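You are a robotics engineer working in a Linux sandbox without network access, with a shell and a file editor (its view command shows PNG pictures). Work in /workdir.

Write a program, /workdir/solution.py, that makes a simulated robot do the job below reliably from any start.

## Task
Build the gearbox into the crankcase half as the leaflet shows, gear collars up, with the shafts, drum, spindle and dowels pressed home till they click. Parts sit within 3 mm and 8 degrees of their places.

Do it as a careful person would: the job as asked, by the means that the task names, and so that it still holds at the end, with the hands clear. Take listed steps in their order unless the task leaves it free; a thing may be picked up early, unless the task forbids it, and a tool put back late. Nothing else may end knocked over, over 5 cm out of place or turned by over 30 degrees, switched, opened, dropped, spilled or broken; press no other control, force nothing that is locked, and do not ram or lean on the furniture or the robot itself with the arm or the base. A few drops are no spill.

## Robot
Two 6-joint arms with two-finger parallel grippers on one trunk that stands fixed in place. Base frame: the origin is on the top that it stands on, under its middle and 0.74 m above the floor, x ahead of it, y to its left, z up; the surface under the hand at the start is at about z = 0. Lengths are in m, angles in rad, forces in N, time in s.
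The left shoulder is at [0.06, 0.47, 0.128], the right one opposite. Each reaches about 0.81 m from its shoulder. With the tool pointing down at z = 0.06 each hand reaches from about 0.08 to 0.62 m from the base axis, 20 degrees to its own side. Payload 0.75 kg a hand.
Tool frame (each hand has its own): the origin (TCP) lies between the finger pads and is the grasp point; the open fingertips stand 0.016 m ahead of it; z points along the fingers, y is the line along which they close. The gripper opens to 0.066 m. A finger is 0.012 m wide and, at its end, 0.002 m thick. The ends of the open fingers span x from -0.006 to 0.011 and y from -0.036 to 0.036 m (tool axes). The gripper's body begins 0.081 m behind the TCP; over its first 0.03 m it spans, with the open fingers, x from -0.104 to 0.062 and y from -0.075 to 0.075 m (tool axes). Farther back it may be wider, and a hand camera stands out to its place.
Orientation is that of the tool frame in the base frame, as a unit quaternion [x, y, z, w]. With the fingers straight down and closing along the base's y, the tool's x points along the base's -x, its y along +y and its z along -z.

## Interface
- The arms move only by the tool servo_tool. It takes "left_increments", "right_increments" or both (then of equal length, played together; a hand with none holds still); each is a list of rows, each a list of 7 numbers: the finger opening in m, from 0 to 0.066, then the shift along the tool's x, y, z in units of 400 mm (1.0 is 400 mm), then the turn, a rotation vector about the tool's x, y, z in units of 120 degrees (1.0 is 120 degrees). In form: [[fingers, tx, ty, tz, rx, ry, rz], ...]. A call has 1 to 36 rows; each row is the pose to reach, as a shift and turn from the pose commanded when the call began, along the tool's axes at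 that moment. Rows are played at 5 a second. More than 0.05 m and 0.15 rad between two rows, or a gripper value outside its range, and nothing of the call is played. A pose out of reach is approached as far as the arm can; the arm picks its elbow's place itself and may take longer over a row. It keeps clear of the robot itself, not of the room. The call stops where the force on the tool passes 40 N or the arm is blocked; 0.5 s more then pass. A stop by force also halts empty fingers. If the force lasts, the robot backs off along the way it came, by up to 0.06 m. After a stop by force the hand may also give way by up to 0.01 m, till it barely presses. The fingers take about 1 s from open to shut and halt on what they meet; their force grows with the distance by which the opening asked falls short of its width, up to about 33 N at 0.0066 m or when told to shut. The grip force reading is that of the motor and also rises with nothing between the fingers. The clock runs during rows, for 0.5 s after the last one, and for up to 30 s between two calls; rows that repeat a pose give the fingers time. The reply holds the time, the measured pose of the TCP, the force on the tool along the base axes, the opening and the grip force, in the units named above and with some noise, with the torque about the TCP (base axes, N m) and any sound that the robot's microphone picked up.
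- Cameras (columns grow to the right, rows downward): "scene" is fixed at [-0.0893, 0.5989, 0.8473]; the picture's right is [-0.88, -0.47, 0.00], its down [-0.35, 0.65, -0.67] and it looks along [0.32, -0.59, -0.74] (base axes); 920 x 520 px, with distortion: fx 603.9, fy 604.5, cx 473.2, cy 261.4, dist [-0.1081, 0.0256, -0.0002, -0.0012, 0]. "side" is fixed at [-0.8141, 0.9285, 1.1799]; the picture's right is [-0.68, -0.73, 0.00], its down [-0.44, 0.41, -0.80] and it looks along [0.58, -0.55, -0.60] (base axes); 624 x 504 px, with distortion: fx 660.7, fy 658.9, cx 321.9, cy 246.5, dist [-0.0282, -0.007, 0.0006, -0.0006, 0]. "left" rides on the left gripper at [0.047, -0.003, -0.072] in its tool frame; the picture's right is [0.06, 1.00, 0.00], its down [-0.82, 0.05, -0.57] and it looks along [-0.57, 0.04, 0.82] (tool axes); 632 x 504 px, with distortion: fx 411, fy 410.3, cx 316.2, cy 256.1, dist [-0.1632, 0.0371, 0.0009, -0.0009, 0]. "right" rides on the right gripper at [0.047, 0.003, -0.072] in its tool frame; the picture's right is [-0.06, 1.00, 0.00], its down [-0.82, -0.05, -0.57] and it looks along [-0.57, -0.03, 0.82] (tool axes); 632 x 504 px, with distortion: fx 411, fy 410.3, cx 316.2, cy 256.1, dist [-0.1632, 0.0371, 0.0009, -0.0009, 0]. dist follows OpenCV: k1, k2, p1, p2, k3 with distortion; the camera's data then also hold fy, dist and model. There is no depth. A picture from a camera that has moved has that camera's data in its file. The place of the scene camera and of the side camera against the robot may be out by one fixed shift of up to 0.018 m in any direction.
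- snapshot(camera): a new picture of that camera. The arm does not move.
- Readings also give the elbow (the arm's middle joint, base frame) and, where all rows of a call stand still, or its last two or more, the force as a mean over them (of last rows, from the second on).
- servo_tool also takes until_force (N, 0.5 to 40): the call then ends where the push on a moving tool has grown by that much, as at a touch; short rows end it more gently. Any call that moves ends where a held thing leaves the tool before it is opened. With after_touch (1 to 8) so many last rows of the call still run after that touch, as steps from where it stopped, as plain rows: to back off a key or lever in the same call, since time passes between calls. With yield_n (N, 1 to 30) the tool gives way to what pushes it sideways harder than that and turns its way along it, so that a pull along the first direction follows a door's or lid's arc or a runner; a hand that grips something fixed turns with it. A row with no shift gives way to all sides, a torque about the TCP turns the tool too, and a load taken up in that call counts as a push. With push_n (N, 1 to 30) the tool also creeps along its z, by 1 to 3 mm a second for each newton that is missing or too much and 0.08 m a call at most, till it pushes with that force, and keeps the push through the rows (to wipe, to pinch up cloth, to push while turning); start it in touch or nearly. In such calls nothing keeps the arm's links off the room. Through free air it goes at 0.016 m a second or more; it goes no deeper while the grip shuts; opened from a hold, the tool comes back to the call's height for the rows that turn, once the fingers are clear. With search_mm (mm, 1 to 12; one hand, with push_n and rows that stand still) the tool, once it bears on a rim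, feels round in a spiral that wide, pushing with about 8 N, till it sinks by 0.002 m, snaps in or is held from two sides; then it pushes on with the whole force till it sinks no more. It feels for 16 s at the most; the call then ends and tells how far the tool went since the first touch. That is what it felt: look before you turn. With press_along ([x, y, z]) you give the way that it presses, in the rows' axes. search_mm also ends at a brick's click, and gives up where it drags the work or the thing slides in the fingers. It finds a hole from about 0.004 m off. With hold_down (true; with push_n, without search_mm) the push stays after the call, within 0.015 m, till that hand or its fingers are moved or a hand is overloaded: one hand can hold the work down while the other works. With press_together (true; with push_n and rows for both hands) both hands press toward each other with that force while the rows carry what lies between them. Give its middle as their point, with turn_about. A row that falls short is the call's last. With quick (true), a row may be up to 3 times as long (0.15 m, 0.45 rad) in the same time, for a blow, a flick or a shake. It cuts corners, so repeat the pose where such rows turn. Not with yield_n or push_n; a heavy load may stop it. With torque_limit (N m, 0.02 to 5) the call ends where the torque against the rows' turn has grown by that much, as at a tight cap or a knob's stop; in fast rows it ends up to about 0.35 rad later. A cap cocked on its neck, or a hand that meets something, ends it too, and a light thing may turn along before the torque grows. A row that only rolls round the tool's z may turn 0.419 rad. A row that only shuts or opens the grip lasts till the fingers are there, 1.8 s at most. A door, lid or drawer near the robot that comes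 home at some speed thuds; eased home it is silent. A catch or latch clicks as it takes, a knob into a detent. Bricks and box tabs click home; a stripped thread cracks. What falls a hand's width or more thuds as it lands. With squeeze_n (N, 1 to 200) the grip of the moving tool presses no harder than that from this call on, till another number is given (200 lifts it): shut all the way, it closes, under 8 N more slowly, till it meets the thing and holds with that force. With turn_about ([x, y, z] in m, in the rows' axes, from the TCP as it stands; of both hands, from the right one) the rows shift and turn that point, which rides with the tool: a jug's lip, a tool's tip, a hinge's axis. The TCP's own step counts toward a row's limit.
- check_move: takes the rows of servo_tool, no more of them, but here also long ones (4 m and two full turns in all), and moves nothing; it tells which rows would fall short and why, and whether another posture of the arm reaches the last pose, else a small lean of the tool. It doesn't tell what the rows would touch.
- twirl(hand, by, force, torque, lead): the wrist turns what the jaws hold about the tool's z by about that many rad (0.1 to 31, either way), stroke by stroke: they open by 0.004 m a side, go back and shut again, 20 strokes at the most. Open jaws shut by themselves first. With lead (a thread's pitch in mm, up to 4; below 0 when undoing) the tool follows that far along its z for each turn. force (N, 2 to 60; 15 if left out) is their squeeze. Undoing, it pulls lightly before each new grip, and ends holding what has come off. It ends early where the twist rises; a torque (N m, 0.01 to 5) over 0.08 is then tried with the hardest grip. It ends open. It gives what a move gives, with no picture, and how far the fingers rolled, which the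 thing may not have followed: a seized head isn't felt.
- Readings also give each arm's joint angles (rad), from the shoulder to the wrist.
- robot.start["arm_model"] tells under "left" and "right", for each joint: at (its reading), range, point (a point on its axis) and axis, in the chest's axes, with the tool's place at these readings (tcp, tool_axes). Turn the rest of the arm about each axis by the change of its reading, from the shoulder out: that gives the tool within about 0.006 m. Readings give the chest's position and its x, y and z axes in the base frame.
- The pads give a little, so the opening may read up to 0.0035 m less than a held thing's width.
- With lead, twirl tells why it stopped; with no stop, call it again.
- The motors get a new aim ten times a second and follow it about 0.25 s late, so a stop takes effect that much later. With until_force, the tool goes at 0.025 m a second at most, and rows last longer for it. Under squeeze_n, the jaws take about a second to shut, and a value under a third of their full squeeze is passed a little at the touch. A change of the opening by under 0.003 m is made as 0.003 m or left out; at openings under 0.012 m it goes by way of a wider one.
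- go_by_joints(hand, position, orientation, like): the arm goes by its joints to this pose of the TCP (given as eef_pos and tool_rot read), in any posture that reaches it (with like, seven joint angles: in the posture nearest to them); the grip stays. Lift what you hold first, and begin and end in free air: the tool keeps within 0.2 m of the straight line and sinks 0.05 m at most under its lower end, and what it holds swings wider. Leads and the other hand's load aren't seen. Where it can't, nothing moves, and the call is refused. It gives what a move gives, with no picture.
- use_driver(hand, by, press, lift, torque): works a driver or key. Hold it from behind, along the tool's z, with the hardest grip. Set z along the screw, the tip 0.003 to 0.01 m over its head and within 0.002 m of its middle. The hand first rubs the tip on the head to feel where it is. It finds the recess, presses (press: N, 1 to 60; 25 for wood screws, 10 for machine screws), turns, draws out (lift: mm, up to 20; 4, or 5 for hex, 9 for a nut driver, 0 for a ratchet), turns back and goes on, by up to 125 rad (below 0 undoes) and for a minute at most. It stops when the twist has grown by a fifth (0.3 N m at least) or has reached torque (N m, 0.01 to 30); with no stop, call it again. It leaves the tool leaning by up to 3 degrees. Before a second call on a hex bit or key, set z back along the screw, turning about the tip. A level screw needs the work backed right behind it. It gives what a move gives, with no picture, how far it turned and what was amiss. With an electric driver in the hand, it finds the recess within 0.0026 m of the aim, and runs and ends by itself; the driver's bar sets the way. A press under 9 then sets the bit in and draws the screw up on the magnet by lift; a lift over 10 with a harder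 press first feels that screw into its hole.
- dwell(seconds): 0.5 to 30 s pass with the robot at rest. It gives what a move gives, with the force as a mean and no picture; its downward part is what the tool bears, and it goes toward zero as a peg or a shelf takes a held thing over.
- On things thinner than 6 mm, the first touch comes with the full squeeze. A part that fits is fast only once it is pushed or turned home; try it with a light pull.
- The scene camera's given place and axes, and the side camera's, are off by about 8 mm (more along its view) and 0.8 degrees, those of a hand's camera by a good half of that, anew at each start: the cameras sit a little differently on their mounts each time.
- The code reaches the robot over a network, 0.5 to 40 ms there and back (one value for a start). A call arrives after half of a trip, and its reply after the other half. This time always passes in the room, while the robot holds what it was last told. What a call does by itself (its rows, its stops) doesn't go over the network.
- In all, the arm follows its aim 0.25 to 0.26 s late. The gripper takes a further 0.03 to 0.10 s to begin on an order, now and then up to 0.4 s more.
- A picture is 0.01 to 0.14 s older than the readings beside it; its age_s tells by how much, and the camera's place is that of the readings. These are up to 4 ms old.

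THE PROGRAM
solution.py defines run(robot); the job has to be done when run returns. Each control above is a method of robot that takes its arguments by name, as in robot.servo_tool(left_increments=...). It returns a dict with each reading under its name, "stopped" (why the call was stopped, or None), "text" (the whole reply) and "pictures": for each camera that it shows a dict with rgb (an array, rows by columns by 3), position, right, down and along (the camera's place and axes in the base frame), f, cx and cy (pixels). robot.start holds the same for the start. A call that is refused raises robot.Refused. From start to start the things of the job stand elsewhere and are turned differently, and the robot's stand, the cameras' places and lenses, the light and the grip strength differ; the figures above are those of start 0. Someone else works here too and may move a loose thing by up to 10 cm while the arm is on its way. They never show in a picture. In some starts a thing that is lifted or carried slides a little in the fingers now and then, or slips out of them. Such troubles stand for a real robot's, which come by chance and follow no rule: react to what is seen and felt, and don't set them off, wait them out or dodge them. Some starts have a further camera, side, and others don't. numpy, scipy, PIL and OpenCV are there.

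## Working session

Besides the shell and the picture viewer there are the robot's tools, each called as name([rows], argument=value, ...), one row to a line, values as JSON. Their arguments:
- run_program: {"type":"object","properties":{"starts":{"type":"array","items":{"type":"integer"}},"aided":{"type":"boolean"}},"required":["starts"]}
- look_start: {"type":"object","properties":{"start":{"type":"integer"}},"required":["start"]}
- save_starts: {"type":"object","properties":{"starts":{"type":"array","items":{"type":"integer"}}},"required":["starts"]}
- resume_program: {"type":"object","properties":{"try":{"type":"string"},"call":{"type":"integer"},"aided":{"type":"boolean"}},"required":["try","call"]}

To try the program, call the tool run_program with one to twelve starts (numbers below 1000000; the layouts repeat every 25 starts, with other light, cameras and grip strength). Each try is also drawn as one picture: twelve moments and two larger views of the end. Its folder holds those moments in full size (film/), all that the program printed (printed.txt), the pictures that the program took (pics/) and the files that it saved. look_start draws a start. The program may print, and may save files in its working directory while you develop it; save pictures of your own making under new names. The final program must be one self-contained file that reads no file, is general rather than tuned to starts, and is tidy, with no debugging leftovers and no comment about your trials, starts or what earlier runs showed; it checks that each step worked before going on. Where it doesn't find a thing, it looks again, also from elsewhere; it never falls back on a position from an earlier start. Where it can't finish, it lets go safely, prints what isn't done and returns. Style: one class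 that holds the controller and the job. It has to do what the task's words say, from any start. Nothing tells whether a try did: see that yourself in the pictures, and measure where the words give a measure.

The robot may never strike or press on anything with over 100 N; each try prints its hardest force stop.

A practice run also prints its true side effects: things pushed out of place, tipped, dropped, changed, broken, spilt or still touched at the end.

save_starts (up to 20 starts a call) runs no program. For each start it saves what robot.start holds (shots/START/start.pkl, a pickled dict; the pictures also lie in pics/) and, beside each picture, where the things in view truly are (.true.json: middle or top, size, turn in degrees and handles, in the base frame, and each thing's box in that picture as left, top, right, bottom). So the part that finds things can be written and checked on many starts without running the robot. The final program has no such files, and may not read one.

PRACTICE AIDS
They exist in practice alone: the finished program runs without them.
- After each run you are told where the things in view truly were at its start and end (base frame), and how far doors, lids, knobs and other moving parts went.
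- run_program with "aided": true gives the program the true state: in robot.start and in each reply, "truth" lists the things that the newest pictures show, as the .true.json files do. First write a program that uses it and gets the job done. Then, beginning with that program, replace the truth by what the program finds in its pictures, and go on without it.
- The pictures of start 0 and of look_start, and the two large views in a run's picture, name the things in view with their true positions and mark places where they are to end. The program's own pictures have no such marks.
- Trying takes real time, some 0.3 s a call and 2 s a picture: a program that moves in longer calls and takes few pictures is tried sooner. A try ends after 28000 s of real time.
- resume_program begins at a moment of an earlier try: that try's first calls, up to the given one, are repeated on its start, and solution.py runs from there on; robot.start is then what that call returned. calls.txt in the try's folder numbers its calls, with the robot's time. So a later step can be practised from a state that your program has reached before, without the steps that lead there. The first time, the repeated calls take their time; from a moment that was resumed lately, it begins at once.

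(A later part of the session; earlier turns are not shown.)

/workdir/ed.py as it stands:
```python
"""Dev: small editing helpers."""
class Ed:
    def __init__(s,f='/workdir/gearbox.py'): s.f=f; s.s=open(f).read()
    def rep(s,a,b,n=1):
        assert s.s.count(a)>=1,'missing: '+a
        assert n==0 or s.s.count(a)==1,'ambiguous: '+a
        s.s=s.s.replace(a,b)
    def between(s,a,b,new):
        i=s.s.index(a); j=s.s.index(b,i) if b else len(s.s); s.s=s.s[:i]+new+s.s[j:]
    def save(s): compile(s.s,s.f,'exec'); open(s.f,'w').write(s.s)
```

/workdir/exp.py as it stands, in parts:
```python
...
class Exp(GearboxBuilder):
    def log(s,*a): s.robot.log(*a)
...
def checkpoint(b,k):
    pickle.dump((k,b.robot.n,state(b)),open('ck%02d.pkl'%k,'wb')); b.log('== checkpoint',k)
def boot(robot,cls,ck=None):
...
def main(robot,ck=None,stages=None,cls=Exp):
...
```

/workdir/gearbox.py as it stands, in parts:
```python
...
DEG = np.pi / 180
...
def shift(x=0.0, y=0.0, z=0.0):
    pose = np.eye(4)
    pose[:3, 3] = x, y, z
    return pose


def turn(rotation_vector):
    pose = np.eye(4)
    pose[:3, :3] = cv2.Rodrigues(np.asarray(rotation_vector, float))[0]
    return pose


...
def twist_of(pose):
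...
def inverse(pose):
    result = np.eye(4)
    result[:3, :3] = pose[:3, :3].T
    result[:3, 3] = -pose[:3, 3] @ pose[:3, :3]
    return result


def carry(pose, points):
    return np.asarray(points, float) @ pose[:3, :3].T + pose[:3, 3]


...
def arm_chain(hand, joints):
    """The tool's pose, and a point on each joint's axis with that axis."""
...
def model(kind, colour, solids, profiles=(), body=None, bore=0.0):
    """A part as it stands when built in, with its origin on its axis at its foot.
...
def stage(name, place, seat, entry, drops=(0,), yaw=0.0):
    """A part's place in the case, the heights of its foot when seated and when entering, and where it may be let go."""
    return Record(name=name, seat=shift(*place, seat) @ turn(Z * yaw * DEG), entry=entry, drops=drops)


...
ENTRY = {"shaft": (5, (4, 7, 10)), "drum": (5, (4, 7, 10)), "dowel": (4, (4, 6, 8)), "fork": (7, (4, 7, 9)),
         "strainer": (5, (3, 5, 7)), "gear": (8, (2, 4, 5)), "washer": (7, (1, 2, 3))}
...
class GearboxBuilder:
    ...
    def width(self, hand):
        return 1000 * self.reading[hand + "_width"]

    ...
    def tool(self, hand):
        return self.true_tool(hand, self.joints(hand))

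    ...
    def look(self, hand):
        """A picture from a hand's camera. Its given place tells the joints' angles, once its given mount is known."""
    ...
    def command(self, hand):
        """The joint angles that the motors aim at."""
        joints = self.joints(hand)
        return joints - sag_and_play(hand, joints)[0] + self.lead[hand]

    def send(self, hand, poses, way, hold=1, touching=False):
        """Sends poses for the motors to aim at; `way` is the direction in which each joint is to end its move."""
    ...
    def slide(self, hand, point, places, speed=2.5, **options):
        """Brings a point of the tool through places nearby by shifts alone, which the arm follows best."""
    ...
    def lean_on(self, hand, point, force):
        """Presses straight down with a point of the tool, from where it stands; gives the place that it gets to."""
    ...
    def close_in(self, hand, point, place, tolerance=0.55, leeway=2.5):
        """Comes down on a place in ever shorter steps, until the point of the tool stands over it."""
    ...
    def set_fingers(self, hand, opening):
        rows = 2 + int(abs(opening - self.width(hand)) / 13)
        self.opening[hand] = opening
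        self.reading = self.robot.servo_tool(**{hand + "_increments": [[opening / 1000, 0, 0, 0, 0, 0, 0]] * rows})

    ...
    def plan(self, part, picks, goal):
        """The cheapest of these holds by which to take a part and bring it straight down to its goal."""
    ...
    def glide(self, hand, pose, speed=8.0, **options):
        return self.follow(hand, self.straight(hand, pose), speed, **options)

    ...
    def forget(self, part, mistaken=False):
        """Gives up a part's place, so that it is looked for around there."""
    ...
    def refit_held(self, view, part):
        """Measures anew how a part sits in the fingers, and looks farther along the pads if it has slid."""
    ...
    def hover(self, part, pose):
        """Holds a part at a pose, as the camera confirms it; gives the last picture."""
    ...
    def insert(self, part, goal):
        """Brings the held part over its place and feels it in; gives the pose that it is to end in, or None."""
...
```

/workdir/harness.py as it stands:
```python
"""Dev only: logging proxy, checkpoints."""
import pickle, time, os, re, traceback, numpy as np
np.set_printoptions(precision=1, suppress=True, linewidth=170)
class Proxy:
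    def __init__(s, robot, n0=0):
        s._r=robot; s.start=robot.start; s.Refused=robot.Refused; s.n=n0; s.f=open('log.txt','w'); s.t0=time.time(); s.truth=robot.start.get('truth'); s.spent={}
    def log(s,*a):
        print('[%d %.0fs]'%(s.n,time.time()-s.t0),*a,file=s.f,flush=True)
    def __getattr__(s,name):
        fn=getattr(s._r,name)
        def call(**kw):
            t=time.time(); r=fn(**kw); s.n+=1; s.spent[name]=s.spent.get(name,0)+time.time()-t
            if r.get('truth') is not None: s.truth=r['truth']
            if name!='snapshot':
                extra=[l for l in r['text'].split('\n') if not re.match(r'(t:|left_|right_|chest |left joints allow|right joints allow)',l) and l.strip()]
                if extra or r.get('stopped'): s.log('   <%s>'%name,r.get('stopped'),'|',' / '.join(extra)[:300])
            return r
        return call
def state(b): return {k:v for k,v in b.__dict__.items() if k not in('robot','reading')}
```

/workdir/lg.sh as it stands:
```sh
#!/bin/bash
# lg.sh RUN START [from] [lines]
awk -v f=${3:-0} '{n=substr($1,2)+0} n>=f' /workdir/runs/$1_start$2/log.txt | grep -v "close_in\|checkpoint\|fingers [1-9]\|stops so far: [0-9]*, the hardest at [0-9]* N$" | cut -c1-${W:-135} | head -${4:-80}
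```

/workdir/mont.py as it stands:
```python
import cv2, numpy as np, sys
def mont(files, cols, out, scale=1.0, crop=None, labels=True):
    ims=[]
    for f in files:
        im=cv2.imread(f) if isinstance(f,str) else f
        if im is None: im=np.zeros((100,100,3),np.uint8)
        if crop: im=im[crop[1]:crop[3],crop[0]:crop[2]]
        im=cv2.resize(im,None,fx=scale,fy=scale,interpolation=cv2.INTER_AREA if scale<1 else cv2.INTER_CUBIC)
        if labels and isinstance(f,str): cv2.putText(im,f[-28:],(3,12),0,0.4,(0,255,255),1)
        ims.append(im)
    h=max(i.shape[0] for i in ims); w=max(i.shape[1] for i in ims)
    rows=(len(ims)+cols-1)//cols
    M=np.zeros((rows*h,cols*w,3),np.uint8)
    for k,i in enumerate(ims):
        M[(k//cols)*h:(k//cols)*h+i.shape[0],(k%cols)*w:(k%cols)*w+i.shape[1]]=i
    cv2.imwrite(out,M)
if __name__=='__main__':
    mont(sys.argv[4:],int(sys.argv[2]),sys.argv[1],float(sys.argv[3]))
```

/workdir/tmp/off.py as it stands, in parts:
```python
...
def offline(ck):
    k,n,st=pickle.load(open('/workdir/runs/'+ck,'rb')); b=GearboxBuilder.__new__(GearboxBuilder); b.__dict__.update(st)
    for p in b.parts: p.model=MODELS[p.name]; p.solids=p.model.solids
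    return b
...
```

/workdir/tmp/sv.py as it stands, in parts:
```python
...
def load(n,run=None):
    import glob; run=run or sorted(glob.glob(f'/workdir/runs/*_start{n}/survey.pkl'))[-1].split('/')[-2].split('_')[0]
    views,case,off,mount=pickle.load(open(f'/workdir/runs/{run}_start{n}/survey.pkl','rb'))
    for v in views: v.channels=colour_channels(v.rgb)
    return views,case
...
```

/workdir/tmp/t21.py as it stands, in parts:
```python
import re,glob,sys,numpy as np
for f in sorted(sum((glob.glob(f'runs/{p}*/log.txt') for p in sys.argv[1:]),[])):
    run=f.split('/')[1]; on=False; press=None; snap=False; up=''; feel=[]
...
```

```bash
cd /workdir && cat > tmp/t25.py <<'EOF'
from tmp.off import *
import re,os
for d in sorted(glob.glob('runs/04[0-4]_*')):
    L=open(d+'/log.txt').read().split('\n'); name=None; last=None; lows=[]
    if not os.path.exists(d+'/ck05.pkl'): continue
    b=offline(d[5:]+'/ck05.pkl'); k=None
    for l in L:
        m=re.match(r'\[(\d+) \d+s\]\s+(.*)',l)
        if not m: continue
        n,t=int(m[1]),m[2]
        if t.startswith('== checkpoint'): k=int(t.split()[-1])
        if k not in (5,8): continue
        if t.startswith('plan'): plan=t.split('cost')[1][:24]; lows=[]
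        if t.startswith('held'): last=n
        if t.startswith('lower'): a=t.split(); lows.append(round(float(a[5])-float(a[3]),1))
        if t.startswith('seat') and lows:
            v=pickle.load(open(d+'/v/%03d.pkl'%last,'rb')); e=twist_of(inverse(b.case@STAGES[k].seat)@v.fitted)
            print(d[5:],k,plan,'err',e[3:]/DEG,lows,t[t.index('found'):][:50]); lows=[]
EOF
python -m tmp.t25
```

```text
040_start101 5  14.9 right (160, 10) to err [ 0.4  0.5 -0.4] [3.6] found 0.45  drop 3.6 -> up 5.6
040_start101 5  11.3 right (-60, -50) t err [-0.4  0.6  0.6] [-1.2] found 0.65  drop 0.0 -> up 0.2
040_start101 8  7.2 left (-90, 20) to [ err [ 0.2  0.2 -0. ] [3.5] found 0.43  drop 3.4 -> up 4.1
040_start101 8  10.6 right (-70, -40) t err [-1.4 -0.6  0. ] [-2.0] found 0.68  drop 0.0 -> up 0.2
040_start102 5  8.8 right (-150, 20) to err [-0.4  0.4 -0.1] [-1.0] found 0.45  drop 0.0 -> up -0.2
040_start102 8  11.2 left (-30, 30) to  err [ 0.1 -0.1 -0.7] [4.7] found 0.47  drop 4.8 -> up 5.5
040_start103 5  16.2 left (-40, -30) to err [-0.2 -0.3 -0.3] [-0.7] found 0.61  drop 0.0 -> up 0.1
040_start103 8  11.4 left (60, 20) to [ err [-0.3 -0.  -0.4] [-0.4] found 0.47  drop 0.0 -> up -0.2
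040_start104 5  19.1 left (50, 40) to [ err [-0.2 -0.  -0. ] [-0.5] found 0.41  drop 0.0 -> up 0.4
040_start104 8  9.6 left (-40, 30) to [ err [0.1 0.2 0. ] [0.1] found 0.42  drop 0.1 -> up 0.0
040_start105 5  8.3 right (-140, 30) to err [-0.   0.2 -0.2] [0.1] found 0.41  drop 0.0 -> up 0.2
040_start105 8  7.3 left (-100, -30) to err [-0.9 -0.1  0.2] [-1.3] found 0.69  drop 0.0 -> up 0.1
042_start106 5  8.9 left (-70, 20) to [ err [-0.1  0.  -0.3] [3.2, 3.3, 3.4, 3.1, 3.4, 3.3, 3.3] found 0.47  drop 3.2 -> up 5.7
042_start106 5  10.3 left (50, -40) to  err [-0.3  0.3 -0.1] [-0.4] found 0.52  drop 0.0 -> up 0.2
042_start106 8  8.2 right (160, 20) to  err [-0.5 -0.3  0.2] [-0.6] found 0.46  drop 0.0 -> up -0.0
042_start107 5  8.7 left (140, 30) to [ err [-0.7  0.6  0.2] [2.0] found 0.48  drop 2.0 -> up 5.3
042_start107 5  12.3 right (-50, -50) t err [-0.2  0.5  0.1] [2.5, 2.4, -1.7] found 0.53  drop 0.0 -> up -0.2
042_start107 8  19.3 right (-10, 10) to err [-0.2 -0.5  0.2] [0.1] found 0.51  drop 0.1 -> up 0.4
042_start108 5  9.7 left (-90, 30) to [ err [0.2 0.3 0.3] [-1.5] found 0.46  drop 0.0 -> up 0.5
042_start108 8  7.6 right (-50, -40) to err [-0.8  0.1  0.1] [-1.8] found 0.69  drop 0.0 -> up 0.1
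042_start109 5  6.4 left (70, -30) to [ err [ 0.3 -0.3  0.1] [0.3] found 0.53  drop 0.2 -> up 0.1
042_start109 8  8.9 left (70, -30) to [ err [0.2 0.1 0.2] [-0.3] found 0.67  drop 0.0 -> up -0.0
042_start113 5  5.5 right (-70, -20) to err [-0.6  0.3  0.1] [3.7, 3.7, 0.8] found 0.56  drop 0.9 -> up 0.2
042_start113 8  10.8 right (-70, -30) t err [-0.2  0.4  0.1] [-0.2] found 0.62  drop 0.0 -> up 0.5
042_start115 5  7.5 left (-170, -30) to err [ 0.   0.1 -0.1] [3.3, 3.2, 0.5] found 0.58  drop 0.5 -> up 0.5
042_start115 8  6.9 left (180, -30) to  err [ 0.5  0.2 -0.1] [0.7] found 0.73  drop 0.7 -> up 0.6
043_start110 5  8.8 right (-40, -40) to err [ 0.2 -0.1  0.3] [0.3] found 0.63  drop 0.3 -> up 0.2
043_start110 8  7.0 left (-160, 20) to  err [ 0.2 -0.  -0.2] [0.6] found 0.43  drop 0.6 -> up 0.0
043_start111 5  9.2 right (40, -30) to  err [-0.5  0.1 -0.2] [-0.6] found 0.63  drop 0.0 -> up -0.1
043_start111 8  7.0 right (130, 20) to  err [-0.3 -0.2  0. ] [1.0] found 0.51  drop 0.9 -> up 0.2
043_start112 5  8.2 right (20, 30) to [ err [0.3 0.3 0.3] [0.9] found 0.51  drop 0.9 -> up 0.5
043_start112 8  6.1 right (140, 20) to  err [-0.3  0.3  0.2] [1.1] found 0.51  drop 1.1 -> up 0.6
043_start114 5  5.6 right (0, -10) to [ err [0.2 0.5 0.2] [2.7, 2.9, -0.7] found 0.52  drop 0.0 -> up 0.2
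043_start114 8  6.4 right (130, 10) to  err [-0.9 -0.4 -0.4] [0.2] found 0.50  drop 0.2 -> up 0.4
043_start116 5  8.3 right (-90, -40) to err [ 0.2  0.4 -0.1] [0.7] found 0.67  drop 0.7 -> up 0.1
043_start116 8  7.8 left (80, -30) to [ err [-0.3  0.2 -0.3] [-1.6] found 0.61  drop 0.0 -> up 0.2
043_start134 5  6.4 left (70, -30) to [ err [ 0.3  0.2 -0.1] [2.4, 2.5, -0.5] found 0.69  drop 0.0 -> up 0.2
043_start134 8  9.2 left (70, -30) to [ err [-0.6  0.3  0.3] [15.0, 14.1, 2.6, 2.5, -0.1] found 0.65  drop 0.0 -> up -0.3
044_start117 5  7.3 left (-80, -30) ris err [-0.4 -0.4  0.2] [3.3, 3.2, 3.3, 3.3, -0.5] found 0.63  drop 0.0 -> up 0.1
044_start118 5  12.8 right (-120, 10) r err [-0.3  0.6  0.2] [3.0, 3.4, 3.2, 3.2, 3.3, 2.7, -1.4] found 0.40  drop 0.0 -> up 0.5
044_start118 8  7.7 left (10, -40) risk err [ 0.9  0.6 -0.1] [-0.4] found 0.58  drop 0.0 -> up 0.3
044_start119 5  8.7 left (180, -40) ris err [0.3 0.2 0.2] [3.7, -0.4] found 0.58  drop 0.0 -> up 0.4
044_start119 8  11.1 left (30, 20) risk err [-0.7  1.3 -0.4] [2.7, -1.1] found 0.42  drop 0.0 -> up -0.3
044_start120 5  9.7 left (-60, -30) ris err [ 0.5 -0.1 -0.1] [4.3, 4.3, 3.7, 4.3, -0.1] found 0.66  drop 0.0 -> up 0.4
044_start120 8  6.2 right (140, 20) ris err [-0.7  0.4 -0.7] [4.0, -0.2] found 0.46  drop 0.0 -> up 0.3
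044_start122 5  6.6 left (170, -30) ris err [ 0.2 -0.4 -0.5] [3.7, 3.6, 3.6, 3.4, 3.7, 3.7, 3.8] found 0.43  drop 3.7 -> up 1.5
044_start139 5  5.5 right (-80, -10) ri err [-0.1  0.4 -0.1] [3.2, 3.3, 0.8] found 0.52  drop 0.8 -> up 0.3
044_start139 8  6.4 right (130, 10) ris err [-0.4  0.  -0.3] [4.1, 4.5, 4.4, 4.4, 0.5] found 0.49  drop 0.5 -> up 0.1
044_start141 5  12.2 left (0, -40) risk err [-0.5 -0.2 -0. ] [1.0] found 0.63  drop 1.0 -> up 0.2
044_start141 8  6.9 left (-30, 20) risk err [0.4 1.6 0.3] [-0.6] found 0.42  drop 0.0 -> up -0.2
```

```bash
cd /workdir && cat > tmp/t26.py <<'EOF'
from tmp.off import *
import re,os
for d in sorted(glob.glob('runs/04[0-4]_*')):
    if not os.path.exists(d+'/ck05.pkl'): continue
    b=offline(d[5:]+'/ck05.pkl')
    for f in sorted(glob.glob(d+'/v/*.pkl')):
        if os.path.getsize(f)<10: continue
        v=pickle.load(open(f,'rb'))
        if v.tag=='seat' and v.name=='shift fork':
            k=5 if v.expect[2,3]<79 and abs(np.arctan2(v.expect[1,0],v.expect[0,0])/DEG+150)<20 else 8
            e=twist_of(inverse(b.case@STAGES[k].seat)@v.fitted); print(d[5:],v.n,k,e[:3],e[3:]/DEG,'HUNG'*int(e[2]>3))
EOF
python -m tmp.t26 | awk '{print}' | head -70; grep -h "shift fork" runs/044_start122/printed.txt | head -3
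```

```text
040_start101 328 5 [-0.4  0.7  5.9] [ 0.6 -0.3 -6.5] HUNG
040_start101 363 5 [ 0.4 -0.8  1.5] [0.1 0.  0.1] 
040_start101 477 8 [-0.7 -0.5  5.4] [-0.2 -2.1 -0.6] HUNG
040_start101 514 8 [ 0.5 -0.   1. ] [ 0.1 -0.   0.9] 
040_start102 341 5 [-0.2 -0.3  0.7] [-0.3  0.1 -0.9] 
040_start102 443 8 [ 0.1 -0.4  5.7] [ 3.6 -1.8 -2.9] HUNG
040_start103 315 5 [0.3 0.  0.9] [-0.2  0.  -0. ] 
040_start103 419 8 [-0.2 -0.8 -0.1] [-0.3 -0.1 -0. ] 
040_start104 308 5 [ 0.4 -1.  -0.1] [-0.2 -1.1 -0.5] 
040_start104 457 8 [ 0.7  1.2 -0. ] [ 0.3 -0.   1.9] 
040_start105 298 5 [0.2 1.  0.1] [-0.4 -0.1 -0.3] 
040_start105 405 8 [-0.2  0.5  1. ] [ 0.  -0.  -0.7] 
042_start106 403 5 [-0.9  0.3  6.3] [ 1.1 -4.3 -8.2] HUNG
042_start106 454 5 [-0.5  0.2  1.6] [0.1 0.1 0.4] 
042_start106 555 8 [-0.6 -0.7  0.7] [-1.  -0.  -0.1] 
042_start107 319 5 [ 1.3 -0.6  5.6] [-1.7 -3.5  2.9] HUNG
042_start107 361 5 [ 0.1 -0.7  0.5] [-0.   0.1 -1.6] 
042_start107 475 8 [ 0.2 -0.2  1. ] [-0.1 -0.6  0.5] 
042_start108 338 5 [-0.6 -0.2  0.4] [-0.1 -0.4 -0.5] 
042_start108 443 8 [ 0.8 -0.8 -0.3] [0.1 0.  1. ] 
042_start109 527 5 [0.  1.5 1.6] [ 0.   0.1 -0.5] 
042_start109 633 8 [-1.1  1.2  1.6] [ 0.  -0.   0.4] 
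042_start113 308 5 [ 0.  -0.2  0.9] [ 0.1 -0.  -0.5] 
042_start113 417 8 [0.1 0.2 1.5] [ 0.1  0.1 -0.6] 
042_start115 296 5 [0.8 0.2 1.4] [-0.1 -0.1  0.1] 
042_start115 409 8 [0.2 0.9 1.5] [ 0.1 -0.3 -0.2] 
043_start110 286 5 [ 0.  -0.8  0.9] [-0.1 -0.1 -0.2] 
043_start110 392 8 [-0.2 -0.6  0.4] [-0.1  0.1  1. ] 
043_start111 303 5 [ 0.8 -0.1  0.4] [ 0.   0.2 -0.9] 
043_start111 400 8 [-0.1 -0.3  1. ] [ 0.2 -0.7 -0.8] 
043_start112 288 5 [ 0.3  0.  -0.5] [-0.  -0.6 -0.3] 
043_start112 438 8 [ 0.2 -0.6 -0.2] [-0.1 -0.7 -0.9] 
043_start114 352 5 [-0.1 -0.4  0.4] [-0.1  0.  -0.5] 
043_start114 443 8 [0.2 0.2 0.5] [ 0.  -0.3  0.5] 
043_start116 312 5 [0.  0.5 0.1] [ 0.  -0.1  0.2] 
043_start116 493 8 [-0.3 -0.2 -0.2] [ 0.   0.  -0.1] 
043_start134 379 5 [ 0.7 -0.   1.9] [-0.1  0.2  0.1] 
043_start134 499 8 [0.2 0.7 1.8] [0.1 0.1 0.3] 
044_start117 361 5 [0.2 0.4 0.9] [-0. -0.  0.] 
044_start118 348 5 [-0.4  0.8  0.6] [-0.1 -0.1 -1.3] 
044_start118 457 8 [-0.1 -0.6  0.3] [-0.1  0.  -0.5] 
044_start119 336 5 [-1.1 -0.2  0.3] [ 0.   0.1 -0.5] 
044_start119 445 8 [ 0.2 -1.2 -0.3] [-0.3 -0.1 -0.9] 
044_start120 343 5 [ 0.  -0.3  0.8] [-0.2  0.1 -0.1] 
044_start120 474 8 [-0.4 -0.3  0.2] [-0.6 -0.  -1.3] 
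044_start122 361 5 [-0.  1.  3.] [-0.2 -0.5 -4.3] 
044_start139 318 5 [-0.1  1.   0.6] [ 0.  -0.1 -0.2] 
044_start139 443 8 [-0.6 -0.2  0.3] [-0.4 -0.2  0.4] 
044_start141 288 5 [ 0.   1.3 -0.1] [-0.1 -0.1 -0.3] 
044_start141 406 8 [ 1.   0.5 -0.3] [-0.1 -0.1  0.2] 
Not built in: small countershaft gear, shift fork, large mainshaft gear, smallest countershaft gear, thrust washer, thrust washer, kick spindle, shift drum, kick pinion, oil strainer, case dowel, case dowel
```

```bash
cd /workdir && cp gearbox.py tmp/gearbox_v11.py && cat > tmp/e60.py <<'EOF'
from ed import Ed
e=Ed()
# keep-out round the shoulders' feet
e.rep('''JOINT_PLAY = ''','''KEEP_OUT = np.array([[60.0, 470.0, 10.0, 140.0], [60.0, -470.0, 10.0, 140.0], [0.0, 0.0, 30.0, 90.0]])
JOINT_PLAY = ''')
e.rep('''        return ((4.3 / gaps) ** 2).sum() + 0.15 / margin + stretch ** 3 + 40 * fold + 1.5 * lean ** 2 + 0.1 * joints[3] ** 2
''','''        crowding = max(0.0, (KEEP_OUT[:, 3] - np.linalg.norm(points[::4, None] - KEEP_OUT[:, :3], axis=-1)).max())
        return (((4.3 / gaps) ** 2).sum() + 0.15 / margin + stretch ** 3 + 40 * fold + 0.8 * crowding
                + 1.5 * lean ** 2 + 0.1 * joints[3] ** 2)
''')
e.rep('''            stopped = self.slide(hand, point, place + Z * max(0.0, 0.5 * miss[2] - 0.5), 5)
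            if stopped:
                return stopped
        return None
''','''            if self.slide(hand, point, place + Z * max(0.0, 0.5 * miss[2] - 0.5), 5) or self.fell_short():
                return False
        return True
''')
e.rep('''        """Comes down on a place in ever shorter steps, until the point of the tool stands over it."""''',
'''        """Brings a point of the tool down on a place in ever shorter steps; tells whether nothing hindered that."""''')
e.rep('''    def joints(self, hand):
''','''    def fell_short(self):
        return "out of reach" in self.reading["text"]

    def joints(self, hand):
''')
e.rep('''        if (moved < 4 or guided) and not self.close_in(hand, pads, carry(part.pose @ stance, pads) - Z * plan.sink, 0.7, 1.2):
            self.set_fingers(hand, 0)
        if not -4 < self.width(hand) - plan.width < 2:
            self.set_fingers(hand, plan.opening)
            self.glide(hand, shift(z=40) @ self.tool(hand))
            if moved == np.inf or not guided:
                self.forget(part, mistaken=True)
''','''        if (moved < 4 or guided) and self.close_in(hand, pads, carry(part.pose @ stance, pads) - Z * plan.sink, 0.7, 1.2):
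            self.set_fingers(hand, 0)
        if not -4 < self.width(hand) - plan.width < 2:
            doubtful = moved == np.inf or not (guided or self.fell_short())
            self.set_fingers(hand, plan.opening)
            self.glide(hand, shift(z=40) @ self.tool(hand))
            if doubtful:
                self.forget(part, mistaken=True)
''')
e.rep('''    def lower(self, hand''','''    def swing(self, hand, point, angle):
        """Turns the tool about the upright through one of its points, and keeps up its push meanwhile."""
        aim = arm_chain(hand, self.command(hand))[0]
        pivot, angles = shift(*carry(aim, point)), np.linspace(0, angle, int(abs(angle) / DEG) + 2)[1:]
        self.send(hand, [pivot @ turn(Z * part) @ inverse(pivot) @ aim for part in angles], np.zeros(6), touching=True)

    def lower(self, hand''')
e.between('''        hand = part.hand
        for swing in (0, 2''','''    def hover(''','''        hand, force = part.hand, ENTRY[part.model.kind][1][1]
        height = self.lower(hand, foot, bottom, force)
        for angle in (-3, 6, -9, 12, -6) if part.model.kind == "fork" else ():
            height = self.lean_on(hand, foot, force)[2]
            if height < bottom + 0.8:
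                break
            self.swing(hand, foot, angle * DEG)
            height = self.lower(hand, foot, bottom, force)
        self.lean_on(hand, foot, 0)
        return max(0.0, height - bottom)

''')
e.rep('''                if part.drop < 5 or part.model.kind not in ("shaft", "drum"):
''','''                if part.drop < {"shaft": 5, "drum": 5, "fork": 1.5}.get(part.model.kind, np.inf):
''')
e.save()
EOF
python -m tmp.e60 && cat > solution.py <<'EOF'
import sys; sys.path.insert(0,'/workdir')
from exp import *
class T(Exp):
    def swing(s,h,pt,a):
        b=s.tool(h); super().swing(h,pt,a); d=twist_of(s.tool(h)@inverse(b)); s.log('   swing %.0f'%(a/DEG),'did',d[3:]/DEG,carry(s.tool(h),pt)-carry(b,pt))
    def ease_down(s,part,foot,bottom):
        hand=part.hand
        def yaw(): return twist_of(inverse(s.case@part.stage.seat)@s.tool(hand)@inverse(part.grip))[3:]/DEG
        for k,off in enumerate((0,0,2,-2,0,3,-3,1,-1,0)):
            s.log('TRIAL',k,off,'yaw',yaw()); r=super().ease_down(part,foot,bottom); s.log('RESULT %.1f'%r,'yaw',yaw())
            s.refit_held(s.look(hand),part); foot=inverse(part.grip)[:3,3]
            s.log('   seen',twist_of(inverse(s.case@part.stage.seat)@s.tool(hand)@inverse(part.grip))*[1,1,1,57,57,57])
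            if k==9: return r
            s.glide(hand,shift(z=14)@s.tool(hand),4)
            s.glide(hand,s.case@part.stage.seat@shift(z=14)@turn(Z*(0,2,-2,0,3,-3,1,-1,0)[k]*DEG)@part.grip,3)
def run(robot): main(robot,'044_start122/ck05.pkl',[5],T)
EOF
python - <<'EOF'
import pickle,sys
sys.path.insert(0,'/workdir')
import gearbox
for r in ('044_start122/ck05','042_start106/ck05','044_start118/ck05','044_start139/ck08'): print(r,pickle.load(open('runs/'+r+'.pkl','rb'))[1])
EOF
```

```text
044_start122/ck05 297
042_start106/ck05 309
044_start118/ck05 283
044_start139/ck08 391
```

resume_program(try="044_start122", call=297)

```text
start 122: the program ran to its end; ended at 935 s after 221 calls; force stops 0; side effects: none; picture: runs/047_start122/film.png
truly, at the start (base frame, m): largest countershaft gear middle [0.095, -0.117, 0.008], turned -146.0 degrees; large countershaft gear middle [0.647, -0.28, 0.008], turned 64.0 degrees; small countershaft gear middle [0.253, -0.381, 0.008], turned -118.0 degrees; smallest countershaft gear middle [0.188, -0.029, 0.007], turned -158.0 degrees; small mainshaft gear middle [0.096, 0.047, 0.008], turned 45.0 degrees; medium mainshaft gear middle [0.227, 0.241, 0.008], turned -9.0 degrees; large mainshaft gear middle [0.104, 0.23, 0.007], turned -166.0 degrees; kick pinion middle [0.46, 0.118, 0.005], turned 2.0 degrees; shift fork middle [0.57, 0.276, 0.008], turned -41.0 degrees; shift fork middle [0.184, 0.118, 0.008], turned -169.0 degrees; thrust washer middle [0.442, -0.263, 0.025], turned -99.0 degrees; thrust washer middle [0.433, -0.318, 0.025], turned -99.0 degrees; oil strainer middle [0.387, -0.319, 0.033], turned -99.0 degrees; mainshaft middle [0.404, 0.339, 0.051], turned -95.0 degrees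; countershaft middle [0.4, 0.289, 0.051], turned -95.0 degrees; shift drum middle [0.423, -0.078, 0.023], turned -49.0 degrees
truly, at the end (base frame, m): largest countershaft gear middle [0.325, -0.04, 0.048], turned 137.0 degrees; large countershaft gear middle [0.325, -0.04, 0.064], turned 96.0 degrees; small countershaft gear middle [0.253, -0.381, 0.008], turned -118.0 degrees; smallest countershaft gear middle [0.188, -0.029, 0.007], turned -158.0 degrees; small mainshaft gear middle [0.325, 0.0, 0.064], turned 118.0 degrees; medium mainshaft gear middle [0.227, 0.241, 0.008], turned -9.0 degrees; large mainshaft gear middle [0.104, 0.23, 0.007], turned -166.0 degrees; kick pinion middle [0.46, 0.118, 0.005], turned 2.0 degrees; shift fork middle [0.344, -0.03, 0.074], turned -149.0 degrees; shift fork middle [0.184, 0.118, 0.008], turned -169.0 degrees; thrust washer middle [0.442, -0.263, 0.025], turned -99.0 degrees; thrust washer middle [0.433, -0.318, 0.025], turned -99.0 degrees; oil strainer middle [0.387, -0.319, 0.033], turned -99.0 degrees; mainshaft middle [0.325, 0.0, 0.073], turned 103.0 degrees; countershaft middle [0.325, -0.04, 0.073], turned 100.0 degrees; shift drum middle [0.423, -0.078, 0.023], turned -49.0 degrees
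```

```bash
cd /workdir && W=110 ./lg.sh 047 122 0 1000 | grep -v "held \|drift" | sed 's/^\[[0-9]* [0-9]*s\] *//' | head -120
```

```text
plan shift fork [576.1 279.1   8. ] axis [0. 0. 1.] cost 6.6 left (170, -30) risk 0 to [369.4 -19.6  
rest moved [ 0.7 -0.1  0.9] rot [ 0.2  0.  -0.3] tilt 0.0 found 0.69  
rest moved [ 0.2 -0.2  0.7] rot [-0. -0.  0.] tilt 0.0 found 0.67  
fingers 0 -> 14.6 tool moved [ 0.  -0.7  0.2]
TAP from [-0.3 -0.3  4.1] to [ 0.8 -1.3  1.9] q2 0.96
lean 4 [ 1.  -0.9 -0. ] F [-2.  3.  3.]
lean 7 [ 0.4  0.2 -9. ] F [-2.  2.  1.]
TRIAL 0 0 yaw [-0.5  1.8 -0.3]
lean 7 [  0.3   0.2 -18. ] F [-5.  4.  0.]
lean 7 [  0.4   0.1 -30.1] F [-5.  5.  1.]
lean 7 [  0.6   0.4 -39.2] F [-5.  5.  3.]
lean 7 [  0.7   0.3 -40. ] F [-4.  6.  6.]
lower 8 to 67.0 got 67.5
lean 7 [  0.7   0.3 -39.9] F [-5.  6.  7.]
RESULT 0.6 yaw [-2.9  2.2 -0.7]
seen [-0.   1.1  1.2 -1.2 -0.6 -0.4]
TRIAL 1 0 yaw [0.5 0.2 0.1]
lower 4 to 67.0 got 67.6
lean 7 [  1.1  -0.1 -40.5] F [ 1. -0. 10.]
RESULT 0.0 yaw [1.1 0.2 0.3]
seen [-0.3  1.6  2.2  0.5  0.7  0.1]
TRIAL 2 2 yaw [0.4 0.3 2. ]
lean 7 [  0.8  -0.2 -34.7] F [ 3. -3. 10.]
lean 7 [  0.7  -0.1 -35.1] F [ 4. -4. 11.]
lower 5 to 67.0 got 72.5
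lean 7 [  0.6  -0.1 -35.1] F [ 4. -4. 11.]
swing -3 did [-0.  -0.1 -2.6] [ 0.1 -0.  -0.1]
lean 7 [  0.4  -0.3 -35.2] F [ 3. -3. 10.]
lower 2 to 67.0 got 72.3
lean 7 [  0.4  -0.3 -35.2] F [ 3. -3. 11.]
swing 6 did [0.1 0.8 5.7] [ 0.1 -0.1 -0.4]
lean 7 [  0.4  -0.4 -35.7] F [ 5. -5. 12.]
lower 2 to 67.0 got 71.8
lean 7 [  0.4  -0.5 -35.7] F [ 3. -3. 11.]
swing -9 did [-0.5 -0.4 -8.4] [0.3 0.2 0.1]
lean 7 [  0.6  -0.2 -35.6] F [ 4. -4. 11.]
lower 2 to 67.0 got 71.9
lean 7 [  0.6  -0.2 -35.7] F [ 4. -4. 11.]
swing 12 did [ 0.6  1.  11.6] [-0.2  0.1 -0.5]
lean 7 [  0.4  -0.4 -36.1] F [ 3. -3. 11.]
lower 2 to 67.0 got 71.4
lean 7 [  0.5  -0.3 -36.2] F [ 5. -5. 11.]
swing -6 did [-0.1  0.  -5.8] [ 0.2  0.1 -0. ]
lean 7 [  0.6  -0.2 -36.3] F [ 3. -3. 11.]
lower 2 to 67.0 got 71.3
RESULT 4.3 yaw [ 1.  -5.4  3.9]
seen [ 0.4  1.3  5.6 -0.6 -2.8  3.4]
TRIAL 3 -2 yaw [ 0.6 -0.3 -1.7]
lean 7 [  0.1   0.  -24.7] F [ 3. -6.  4.]
lean 7 [  0.2   0.3 -31.9] F [-1. -2.  2.]
lean 7 [  0.5   0.2 -33.6] F [-3.  2.  5.]
lean 7 [  0.5   0.2 -33.9] F [-3.  2.  6.]
lower 8 to 67.0 got 73.6
lean 7 [  0.3   0.2 -33.9] F [-0. -1.  7.]
swing -3 did [ 0.  -0.3 -3.1] [ 0.   0.  -0.5]
lean 7 [  0.5  -0.  -34.8] F [-4.  3.  6.]
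lower 2 to 67.0 got 72.7
lean 7 [  0.5  -0.  -34.8] F [-4.  3.  6.]
swing 6 did [0.3 0.7 5.5] [-0.2  0.  -0.6]
lean 7 [  0.4   0.1 -35.4] F [-3.  2.  6.]
lower 2 to 67.0 got 72.2
lean 7 [  0.4   0.1 -35.4] F [-3.  2.  6.]
swing -9 did [-0.2 -0.6 -8.3] [0.2 0.5 0.2]
lean 7 [  0.6   0.6 -35.1] F [-5.  3.  5.]
lower 2 to 67.0 got 72.4
lean 7 [  0.7   0.5 -35.2] F [-4.  3.  6.]
swing 12 did [ 0.8  1.1 11. ] [-0.3  0.2 -4.8]
lower 0 to 67.0 got 67.6
lean 7 [  0.5   0.7 -39.9] F [-3.  2.  7.]
RESULT 0.6 yaw [-0.8  1.4 -0. ]
seen [ 0.2  1.3  1.8  2.5 -3.7  1.2]
TRIAL 4 0 yaw [ 0.8 -0.   0. ]
lean 7 [  1.2   0.6 -29.6] F [ 1. -3.  5.]
lean 7 [  1.    0.9 -37.8] F [-1. -1.  3.]
lower 5 to 67.0 got 67.5
lean 7 [  1.3   0.9 -41.2] F [-4.  3.  7.]
RESULT 0.0 yaw [ 0.   0.6 -0.6]
seen [-0.1  1.   1.2 -0.1  0.8 -0.6]
TRIAL 5 3 yaw [0.2 0.1 2.7]
lean 7 [  0.3  -0.2 -35.7] F [ 1. -2.  8.]
lean 7 [  0.3  -0.3 -35.9] F [ 5. -7.  9.]
lower 5 to 67.0 got 71.6
lean 7 [  0.3  -0.3 -35.9] F [ 3. -5.  7.]
swing -3 did [ 0.1 -0.1 -2.5] [ 0.  -0.1  0. ]
lean 7 [  0.3  -0.4 -36.1] F [ 5. -7. 10.]
lower 2 to 67.0 got 71.5
lean 7 [  0.2  -0.5 -36.1] F [ 6. -8. 10.]
swing 6 did [0.1 0.4 6. ] [ 0.1 -0.  -0.4]
lean 7 [  0.2  -0.5 -36.5] F [ 5. -7. 10.]
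lower 2 to 67.0 got 71.1
lean 7 [  0.2  -0.5 -36.4] F [ 6. -8. 10.]
swing -9 did [-0.4 -0.7 -8.1] [-0.1  0.1  0.2]
lean 7 [  0.2  -0.6 -36.1] F [ 1. -3.  7.]
lower 2 to 67.0 got 71.4
lean 7 [  0.2  -0.6 -36.1] F [ 5. -7.  9.]
swing 12 did [ 0.5  1.3 11.6] [ 0.4  0.9 -0.7]
lean 7 [  0.5   0.2 -36.7] F [ 5. -6.  9.]
lower 2 to 67.0 got 70.9
lean 7 [  0.5   0.2 -36.7] F [ 5. -7.  9.]
swing -6 did [-0.3 -0.3 -5.3] [ 0.4  0.2 -0. ]
lean 7 [  0.8   0.4 -36.8] F [ 5. -7.  8.]
lower 2 to 67.0 got 70.7
RESULT 3.7 yaw [ 2.7 -4.6  7.7]
seen [ 0.5  1.2  4.6  1.8 -3.7  5.6]
TRIAL 6 -3 yaw [ 0.9 -0.3 -2.8]
lean 7 [  0.    0.3 -23. ] F [-2. -1.  2.]
lean 7 [  0.2   0.5 -30.4] F [-1. -1.  2.]
lean 7 [  0.2   0.5 -33.7] F [-2.  1.  3.]
lean 7 [  0.3   0.6 -35.7] F [-2.  1.  5.]
lean 7 [  0.3   0.5 -35.8] F [-2.  2.  6.]
lower 10 to 67.0 got 71.8
lean 7 [  0.3   0.6 -35.8] F [-1.  0.  5.]
swing -3 did [ 0.1 -0.4 -2.9] [-0.1  0.2 -0. ]
lean 7 [  0.3   0.8 -36. ] F [-1.  0.  5.]
lower 2 to 67.0 got 71.6
lean 7 [  0.3   0.8 -36. ] F [-2. -0.  6.]
swing 6 did [0.1 0.5 5.5] [ 0.1 -0.1 -0.4]
lean 7 [  0.4   0.6 -36.5] F [-1. -1.  5.]
lower 2 to 67.0 got 71.1
lean 7 [  0.5   0.7 -36.4] F [-2. -1.  5.]
```

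```bash
cd /workdir && W=110 ./lg.sh 047 122 0 1000 | grep "TRIAL\|RESULT\|swing\|seen" | sed 's/^\[[0-9]* [0-9]*s\] *//' | tail -32; python show.py 047_start122 $(ls runs/047_start122/v | sed 's/.pkl//' | sed -n '8,9p' | sed 's/^0*//')
```

```text
swing 12 did [ 0.8  1.1 11. ] [-0.3  0.2 -4.8]
RESULT 0.6 yaw [-0.8  1.4 -0. ]
seen [ 0.2  1.3  1.8  2.5 -3.7  1.2]
TRIAL 4 0 yaw [ 0.8 -0.   0. ]
RESULT 0.0 yaw [ 0.   0.6 -0.6]
seen [-0.1  1.   1.2 -0.1  0.8 -0.6]
TRIAL 5 3 yaw [0.2 0.1 2.7]
swing -3 did [ 0.1 -0.1 -2.5] [ 0.  -0.1  0. ]
swing 6 did [0.1 0.4 6. ] [ 0.1 -0.  -0.4]
swing -9 did [-0.4 -0.7 -8.1] [-0.1  0.1  0.2]
swing 12 did [ 0.5  1.3 11.6] [ 0.4  0.9 -0.7]
swing -6 did [-0.3 -0.3 -5.3] [ 0.4  0.2 -0. ]
RESULT 3.7 yaw [ 2.7 -4.6  7.7]
seen [ 0.5  1.2  4.6  1.8 -3.7  5.6]
TRIAL 6 -3 yaw [ 0.9 -0.3 -2.8]
swing -3 did [ 0.1 -0.4 -2.9] [-0.1  0.2 -0. ]
swing 6 did [0.1 0.5 5.5] [ 0.1 -0.1 -0.4]
swing -9 did [-0.1 -0.6 -8.6] [ 0.7  0.4 -0.2]
swing 12 did [ 0.9  1.  11.1] [-0.5  0.5 -4.5]
RESULT 0.0 yaw [-1.9  0.4 -1.6]
seen [ 0.1  0.7  2.1 -0.6 -1.4  0.9]
TRIAL 7 1 yaw [ 0.4 -0.1  1. ]
RESULT 0.4 yaw [0.8 0.6 0.7]
seen [-0.4  1.2  1.4  1.  -0.1  0.7]
TRIAL 8 -1 yaw [ 0.6  0.1 -0.7]
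swing -3 did [ 0.  -0.2 -2.7] [ 0.3  0.2 -0.3]
swing 6 did [0.4 0.7 5.7] [-0.2  0.4 -4.6]
RESULT 0.0 yaw [-0.  -0.7  1.1]
seen [ 0.2  1.2  1.1  0.5 -1.6  1.2]
TRIAL 9 0 yaw [ 0.2 -0.2  0. ]
RESULT 0.5 yaw [ 0.8 -0.1 -0. ]
seen [-0.4  1.   1.9  0.5  0.3  0.3]
```

View /workdir/tmp/m.png

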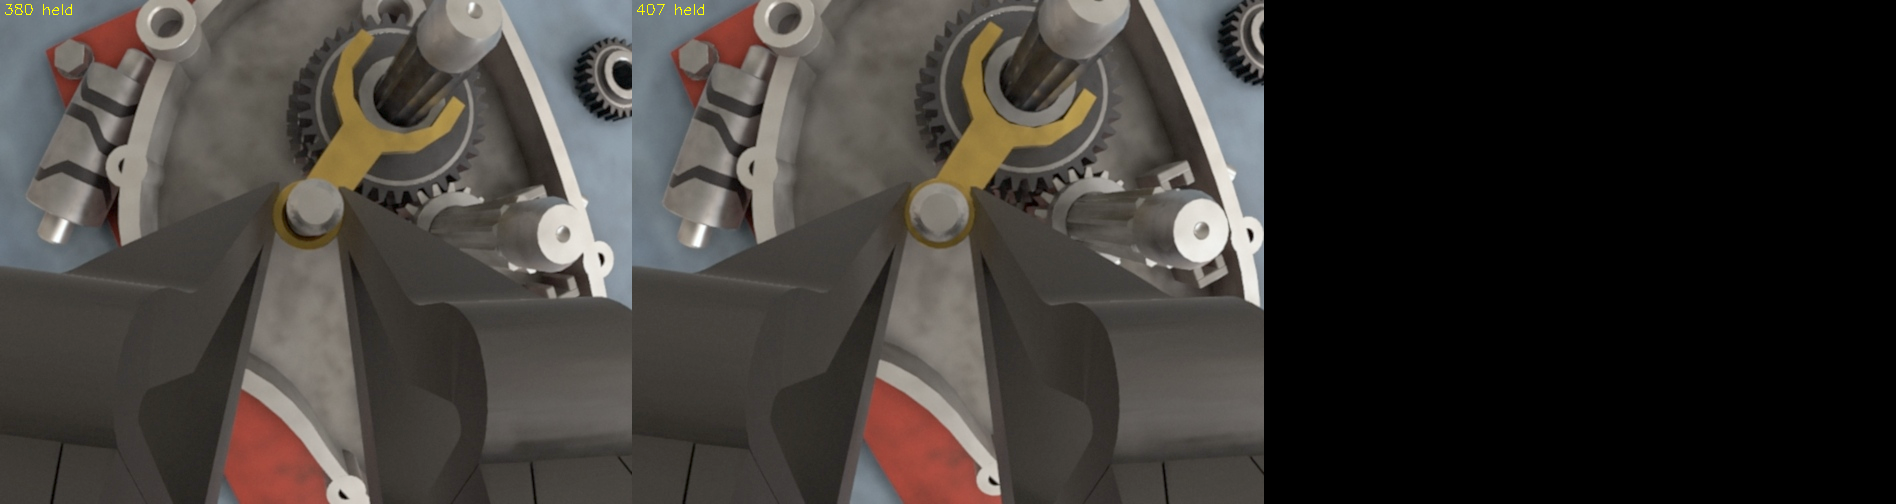

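```bash
cd /workdir && cat > tmp/e61.py <<'EOF'
from ed import Ed
e=Ed()
e.between('''    def swing(self, hand''','''    def lower(self, hand''','')
e.between('''    def ease_down(self''','''    def hover(''','''    def ease_down(self, part, bottom):
        """Lowers a part that has entered to a height; gives how much too high it stays.

        A fork whose prongs land on the collar is lifted, measured anew and lowered at another angle.
        """
        hand, force, fork = part.hand, ENTRY[part.model.kind][1][1], part.model.kind == "fork"
        for angle in (None, 0, 1.2, -1.2, 2.4, -2.4, 3.6, -3.6) if fork else (None,):
            if angle is not None:
                self.glide(hand, shift(z=5) @ self.tool(hand), 3)
                self.refit_held(self.look(hand), part)
                pose = self.case @ part.stage.seat @ turn(Z * angle * DEG)
                pose[:3, 3] = (self.tool(hand) @ inverse(part.grip))[:3, 3] + Z
                self.glide(hand, pose @ part.grip, 3)
            foot = inverse(part.grip)[:3, 3]
            height = self.lower(hand, foot, bottom, force)
            height = self.lean_on(hand, foot, force)[2] if fork else height
            self.lean_on(hand, foot, 0)
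            if height < bottom + STALL["fork"]:
                break
        return max(0.0, height - bottom)

''')
e.rep('self.ease_down(part, foot, place[2]','self.ease_down(part, place[2]')
e.rep('''{"shaft": 5, "drum": 5, "fork": 1.5}.get(''','STALL.get(')
e.rep('''
RIM = [''','''# How far above its seat a part may stall for it to count as in.
STALL = {"shaft": 5, "drum": 5, "fork": 1.6}

RIM = [''')
e.save()
EOF
python -m tmp.e61 && cat > solution.py <<'EOF'
import sys; sys.path.insert(0,'/workdir')
from exp import *
class T(Exp):
    def ease_down(s,part,bottom):
        hand=part.hand; offs=(0,-1.5,1.5,-1,1,-0.5,0.5,-2,2,0,0)
        def yaw(): return twist_of(inverse(s.case@part.stage.seat)@s.tool(hand)@inverse(part.grip))[3:]/DEG
        for k,off in enumerate(offs):
            s.log('TRIAL',k,off,'yaw',yaw()); n=s.robot.n; r=super().ease_down(part,bottom); s.log('RESULT %.1f'%r,'yaw',yaw(),'calls',s.robot.n-n)
            if k==len(offs)-1: return r
            s.glide(hand,shift(z=14)@s.tool(hand),4)
            s.refit_held(s.look(hand),part)
            pose=s.case@part.stage.seat@turn(Z*offs[k+1]*DEG); pose[:3,3]=(s.tool(hand)@inverse(part.grip))[:3,3]
            s.glide(hand,pose@part.grip,3)
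CK={'122':('044_start122/ck05.pkl',5),'106':('042_start106/ck05.pkl',5),'118':('044_start118/ck05.pkl',5),'139':('044_start139/ck08.pkl',8)}
def run(robot):
    ck,k=CK[os.getcwd().split('start')[-1]]; main(robot,ck,[k],T)
EOF
```

```text
(no output)
```

resume_program(try="044_start118", call=283)

```text
start 118: the program ran to its end; ended at 1278 s after 496 calls; force stops 0; side effects: none; picture: runs/048_start118/film.png
truly, at the start (base frame, m): largest countershaft gear middle [0.514, -0.055, 0.008], turned 8.0 degrees; large countershaft gear middle [0.323, -0.191, 0.008], turned -9.0 degrees; small countershaft gear middle [0.099, -0.153, 0.008], turned 165.0 degrees; smallest countershaft gear middle [0.324, -0.296, 0.007], turned 170.0 degrees; small mainshaft gear middle [0.241, -0.063, 0.008], turned 58.0 degrees; medium mainshaft gear middle [0.328, 0.332, 0.008], turned -123.0 degrees; large mainshaft gear middle [0.201, 0.183, 0.007], turned -106.0 degrees; kick pinion middle [0.37, 0.174, 0.005], turned 81.0 degrees; shift fork middle [0.086, 0.245, 0.008], turned 81.0 degrees; shift fork middle [0.189, 0.01, 0.008], turned 88.0 degrees; thrust washer middle [0.48, -0.218, 0.025], turned -95.0 degrees; thrust washer middle [0.475, -0.274, 0.025], turned -95.0 degrees; oil strainer middle [0.429, -0.278, 0.033], turned -95.0 degrees; mainshaft middle [0.457, 0.368, 0.051], turned -85.0 degrees; countershaft middle [0.462, 0.318, 0.051], turned -85.0 degrees; shift drum middle [0.68, 0.284, 0.015], turned -161.0 degrees
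truly, at the end (base frame, m): largest countershaft gear middle [0.375, -0.04, 0.048], turned 86.0 degrees; large countershaft gear middle [0.375, -0.04, 0.064], turned -111.0 degrees; small countershaft gear middle [0.099, -0.153, 0.008], turned 165.0 degrees; smallest countershaft gear middle [0.324, -0.296, 0.007], turned 170.0 degrees; small mainshaft gear middle [0.375, 0.0, 0.064], turned 97.0 degrees; medium mainshaft gear middle [0.328, 0.332, 0.008], turned -123.0 degrees; large mainshaft gear middle [0.201, 0.183, 0.007], turned -106.0 degrees; kick pinion middle [0.37, 0.174, 0.005], turned 81.0 degrees; shift fork middle [0.086, 0.245, 0.008], turned 81.0 degrees; shift fork middle [0.395, -0.031, 0.08], turned -145.0 degrees; thrust washer middle [0.48, -0.218, 0.025], turned -95.0 degrees; oil strainer middle [0.429, -0.278, 0.033], turned -95.0 degrees; mainshaft middle [0.375, 0.0, 0.073], turned 125.0 degrees; countershaft middle [0.375, -0.04, 0.073], turned 154.0 degrees; shift drum middle [0.68, 0.284, 0.015], turned -161.0 degrees; kick spindle middle [0.471, 0.209, 0.058], turned -83.0 degrees
```

resume_program(try="044_start139", call=391)

```text
start 139: the program ran to its end; ended at 1779 s after 729 calls; force stops 0; side effects: none; picture: runs/049_start139/film.png
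truly, at the start (base frame, m): largest countershaft gear middle [0.173, -0.137, 0.008], turned 23.0 degrees; large countershaft gear middle [0.206, -0.254, 0.008], turned -52.0 degrees; small countershaft gear middle [0.253, -0.43, 0.008], turned 46.0 degrees; smallest countershaft gear middle [0.473, -0.129, 0.007], turned -60.0 degrees; small mainshaft gear middle [0.187, -0.057, 0.008], turned 46.0 degrees; medium mainshaft gear middle [0.344, 0.229, 0.008], turned -173.0 degrees; large mainshaft gear middle [0.352, 0.15, 0.007], turned -140.0 degrees; kick pinion middle [0.163, 0.194, 0.005], turned -3.0 degrees; shift fork middle [0.197, 0.021, 0.008], turned -140.0 degrees; shift fork middle [0.057, 0.159, 0.008], turned 62.0 degrees; thrust washer middle [0.472, -0.276, 0.025], turned -103.0 degrees; thrust washer middle [0.459, -0.331, 0.025], turned -103.0 degrees; oil strainer middle [0.412, -0.328, 0.033], turned -103.0 degrees; mainshaft middle [0.466, 0.32, 0.051], turned -102.0 degrees; countershaft middle [0.456, 0.271, 0.051], turned -102.0 degrees; shift drum middle [0.245, 0.299, 0.015], turned -146.0 degrees
truly, at the end (base frame, m): largest countershaft gear middle [0.325, -0.09, 0.048], turned -77.0 degrees; large countershaft gear middle [0.325, -0.09, 0.064], turned 111.0 degrees; small countershaft gear middle [0.325, -0.09, 0.08], turned -48.0 degrees; smallest countershaft gear middle [0.473, -0.129, 0.007], turned -60.0 degrees; small mainshaft gear middle [0.325, -0.05, 0.064], turned -134.0 degrees; medium mainshaft gear middle [0.325, -0.05, 0.08], turned 62.0 degrees; large mainshaft gear middle [0.352, 0.15, 0.007], turned -140.0 degrees; kick pinion middle [0.163, 0.194, 0.005], turned -3.0 degrees; shift fork middle [0.344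, -0.061, 0.09], turned 153.0 degrees; shift fork middle [0.344, -0.079, 0.074], turned -151.0 degrees; thrust washer middle [0.472, -0.276, 0.025], turned -103.0 degrees; thrust washer middle [0.459, -0.331, 0.025], turned -103.0 degrees; oil strainer middle [0.412, -0.328, 0.033], turned -103.0 degrees; mainshaft middle [0.325, -0.05, 0.073], turned 123.0 degrees; countershaft middle [0.325, -0.09, 0.073], turned 142.0 degrees; shift drum middle [0.245, 0.299, 0.015], turned -146.0 degrees
```

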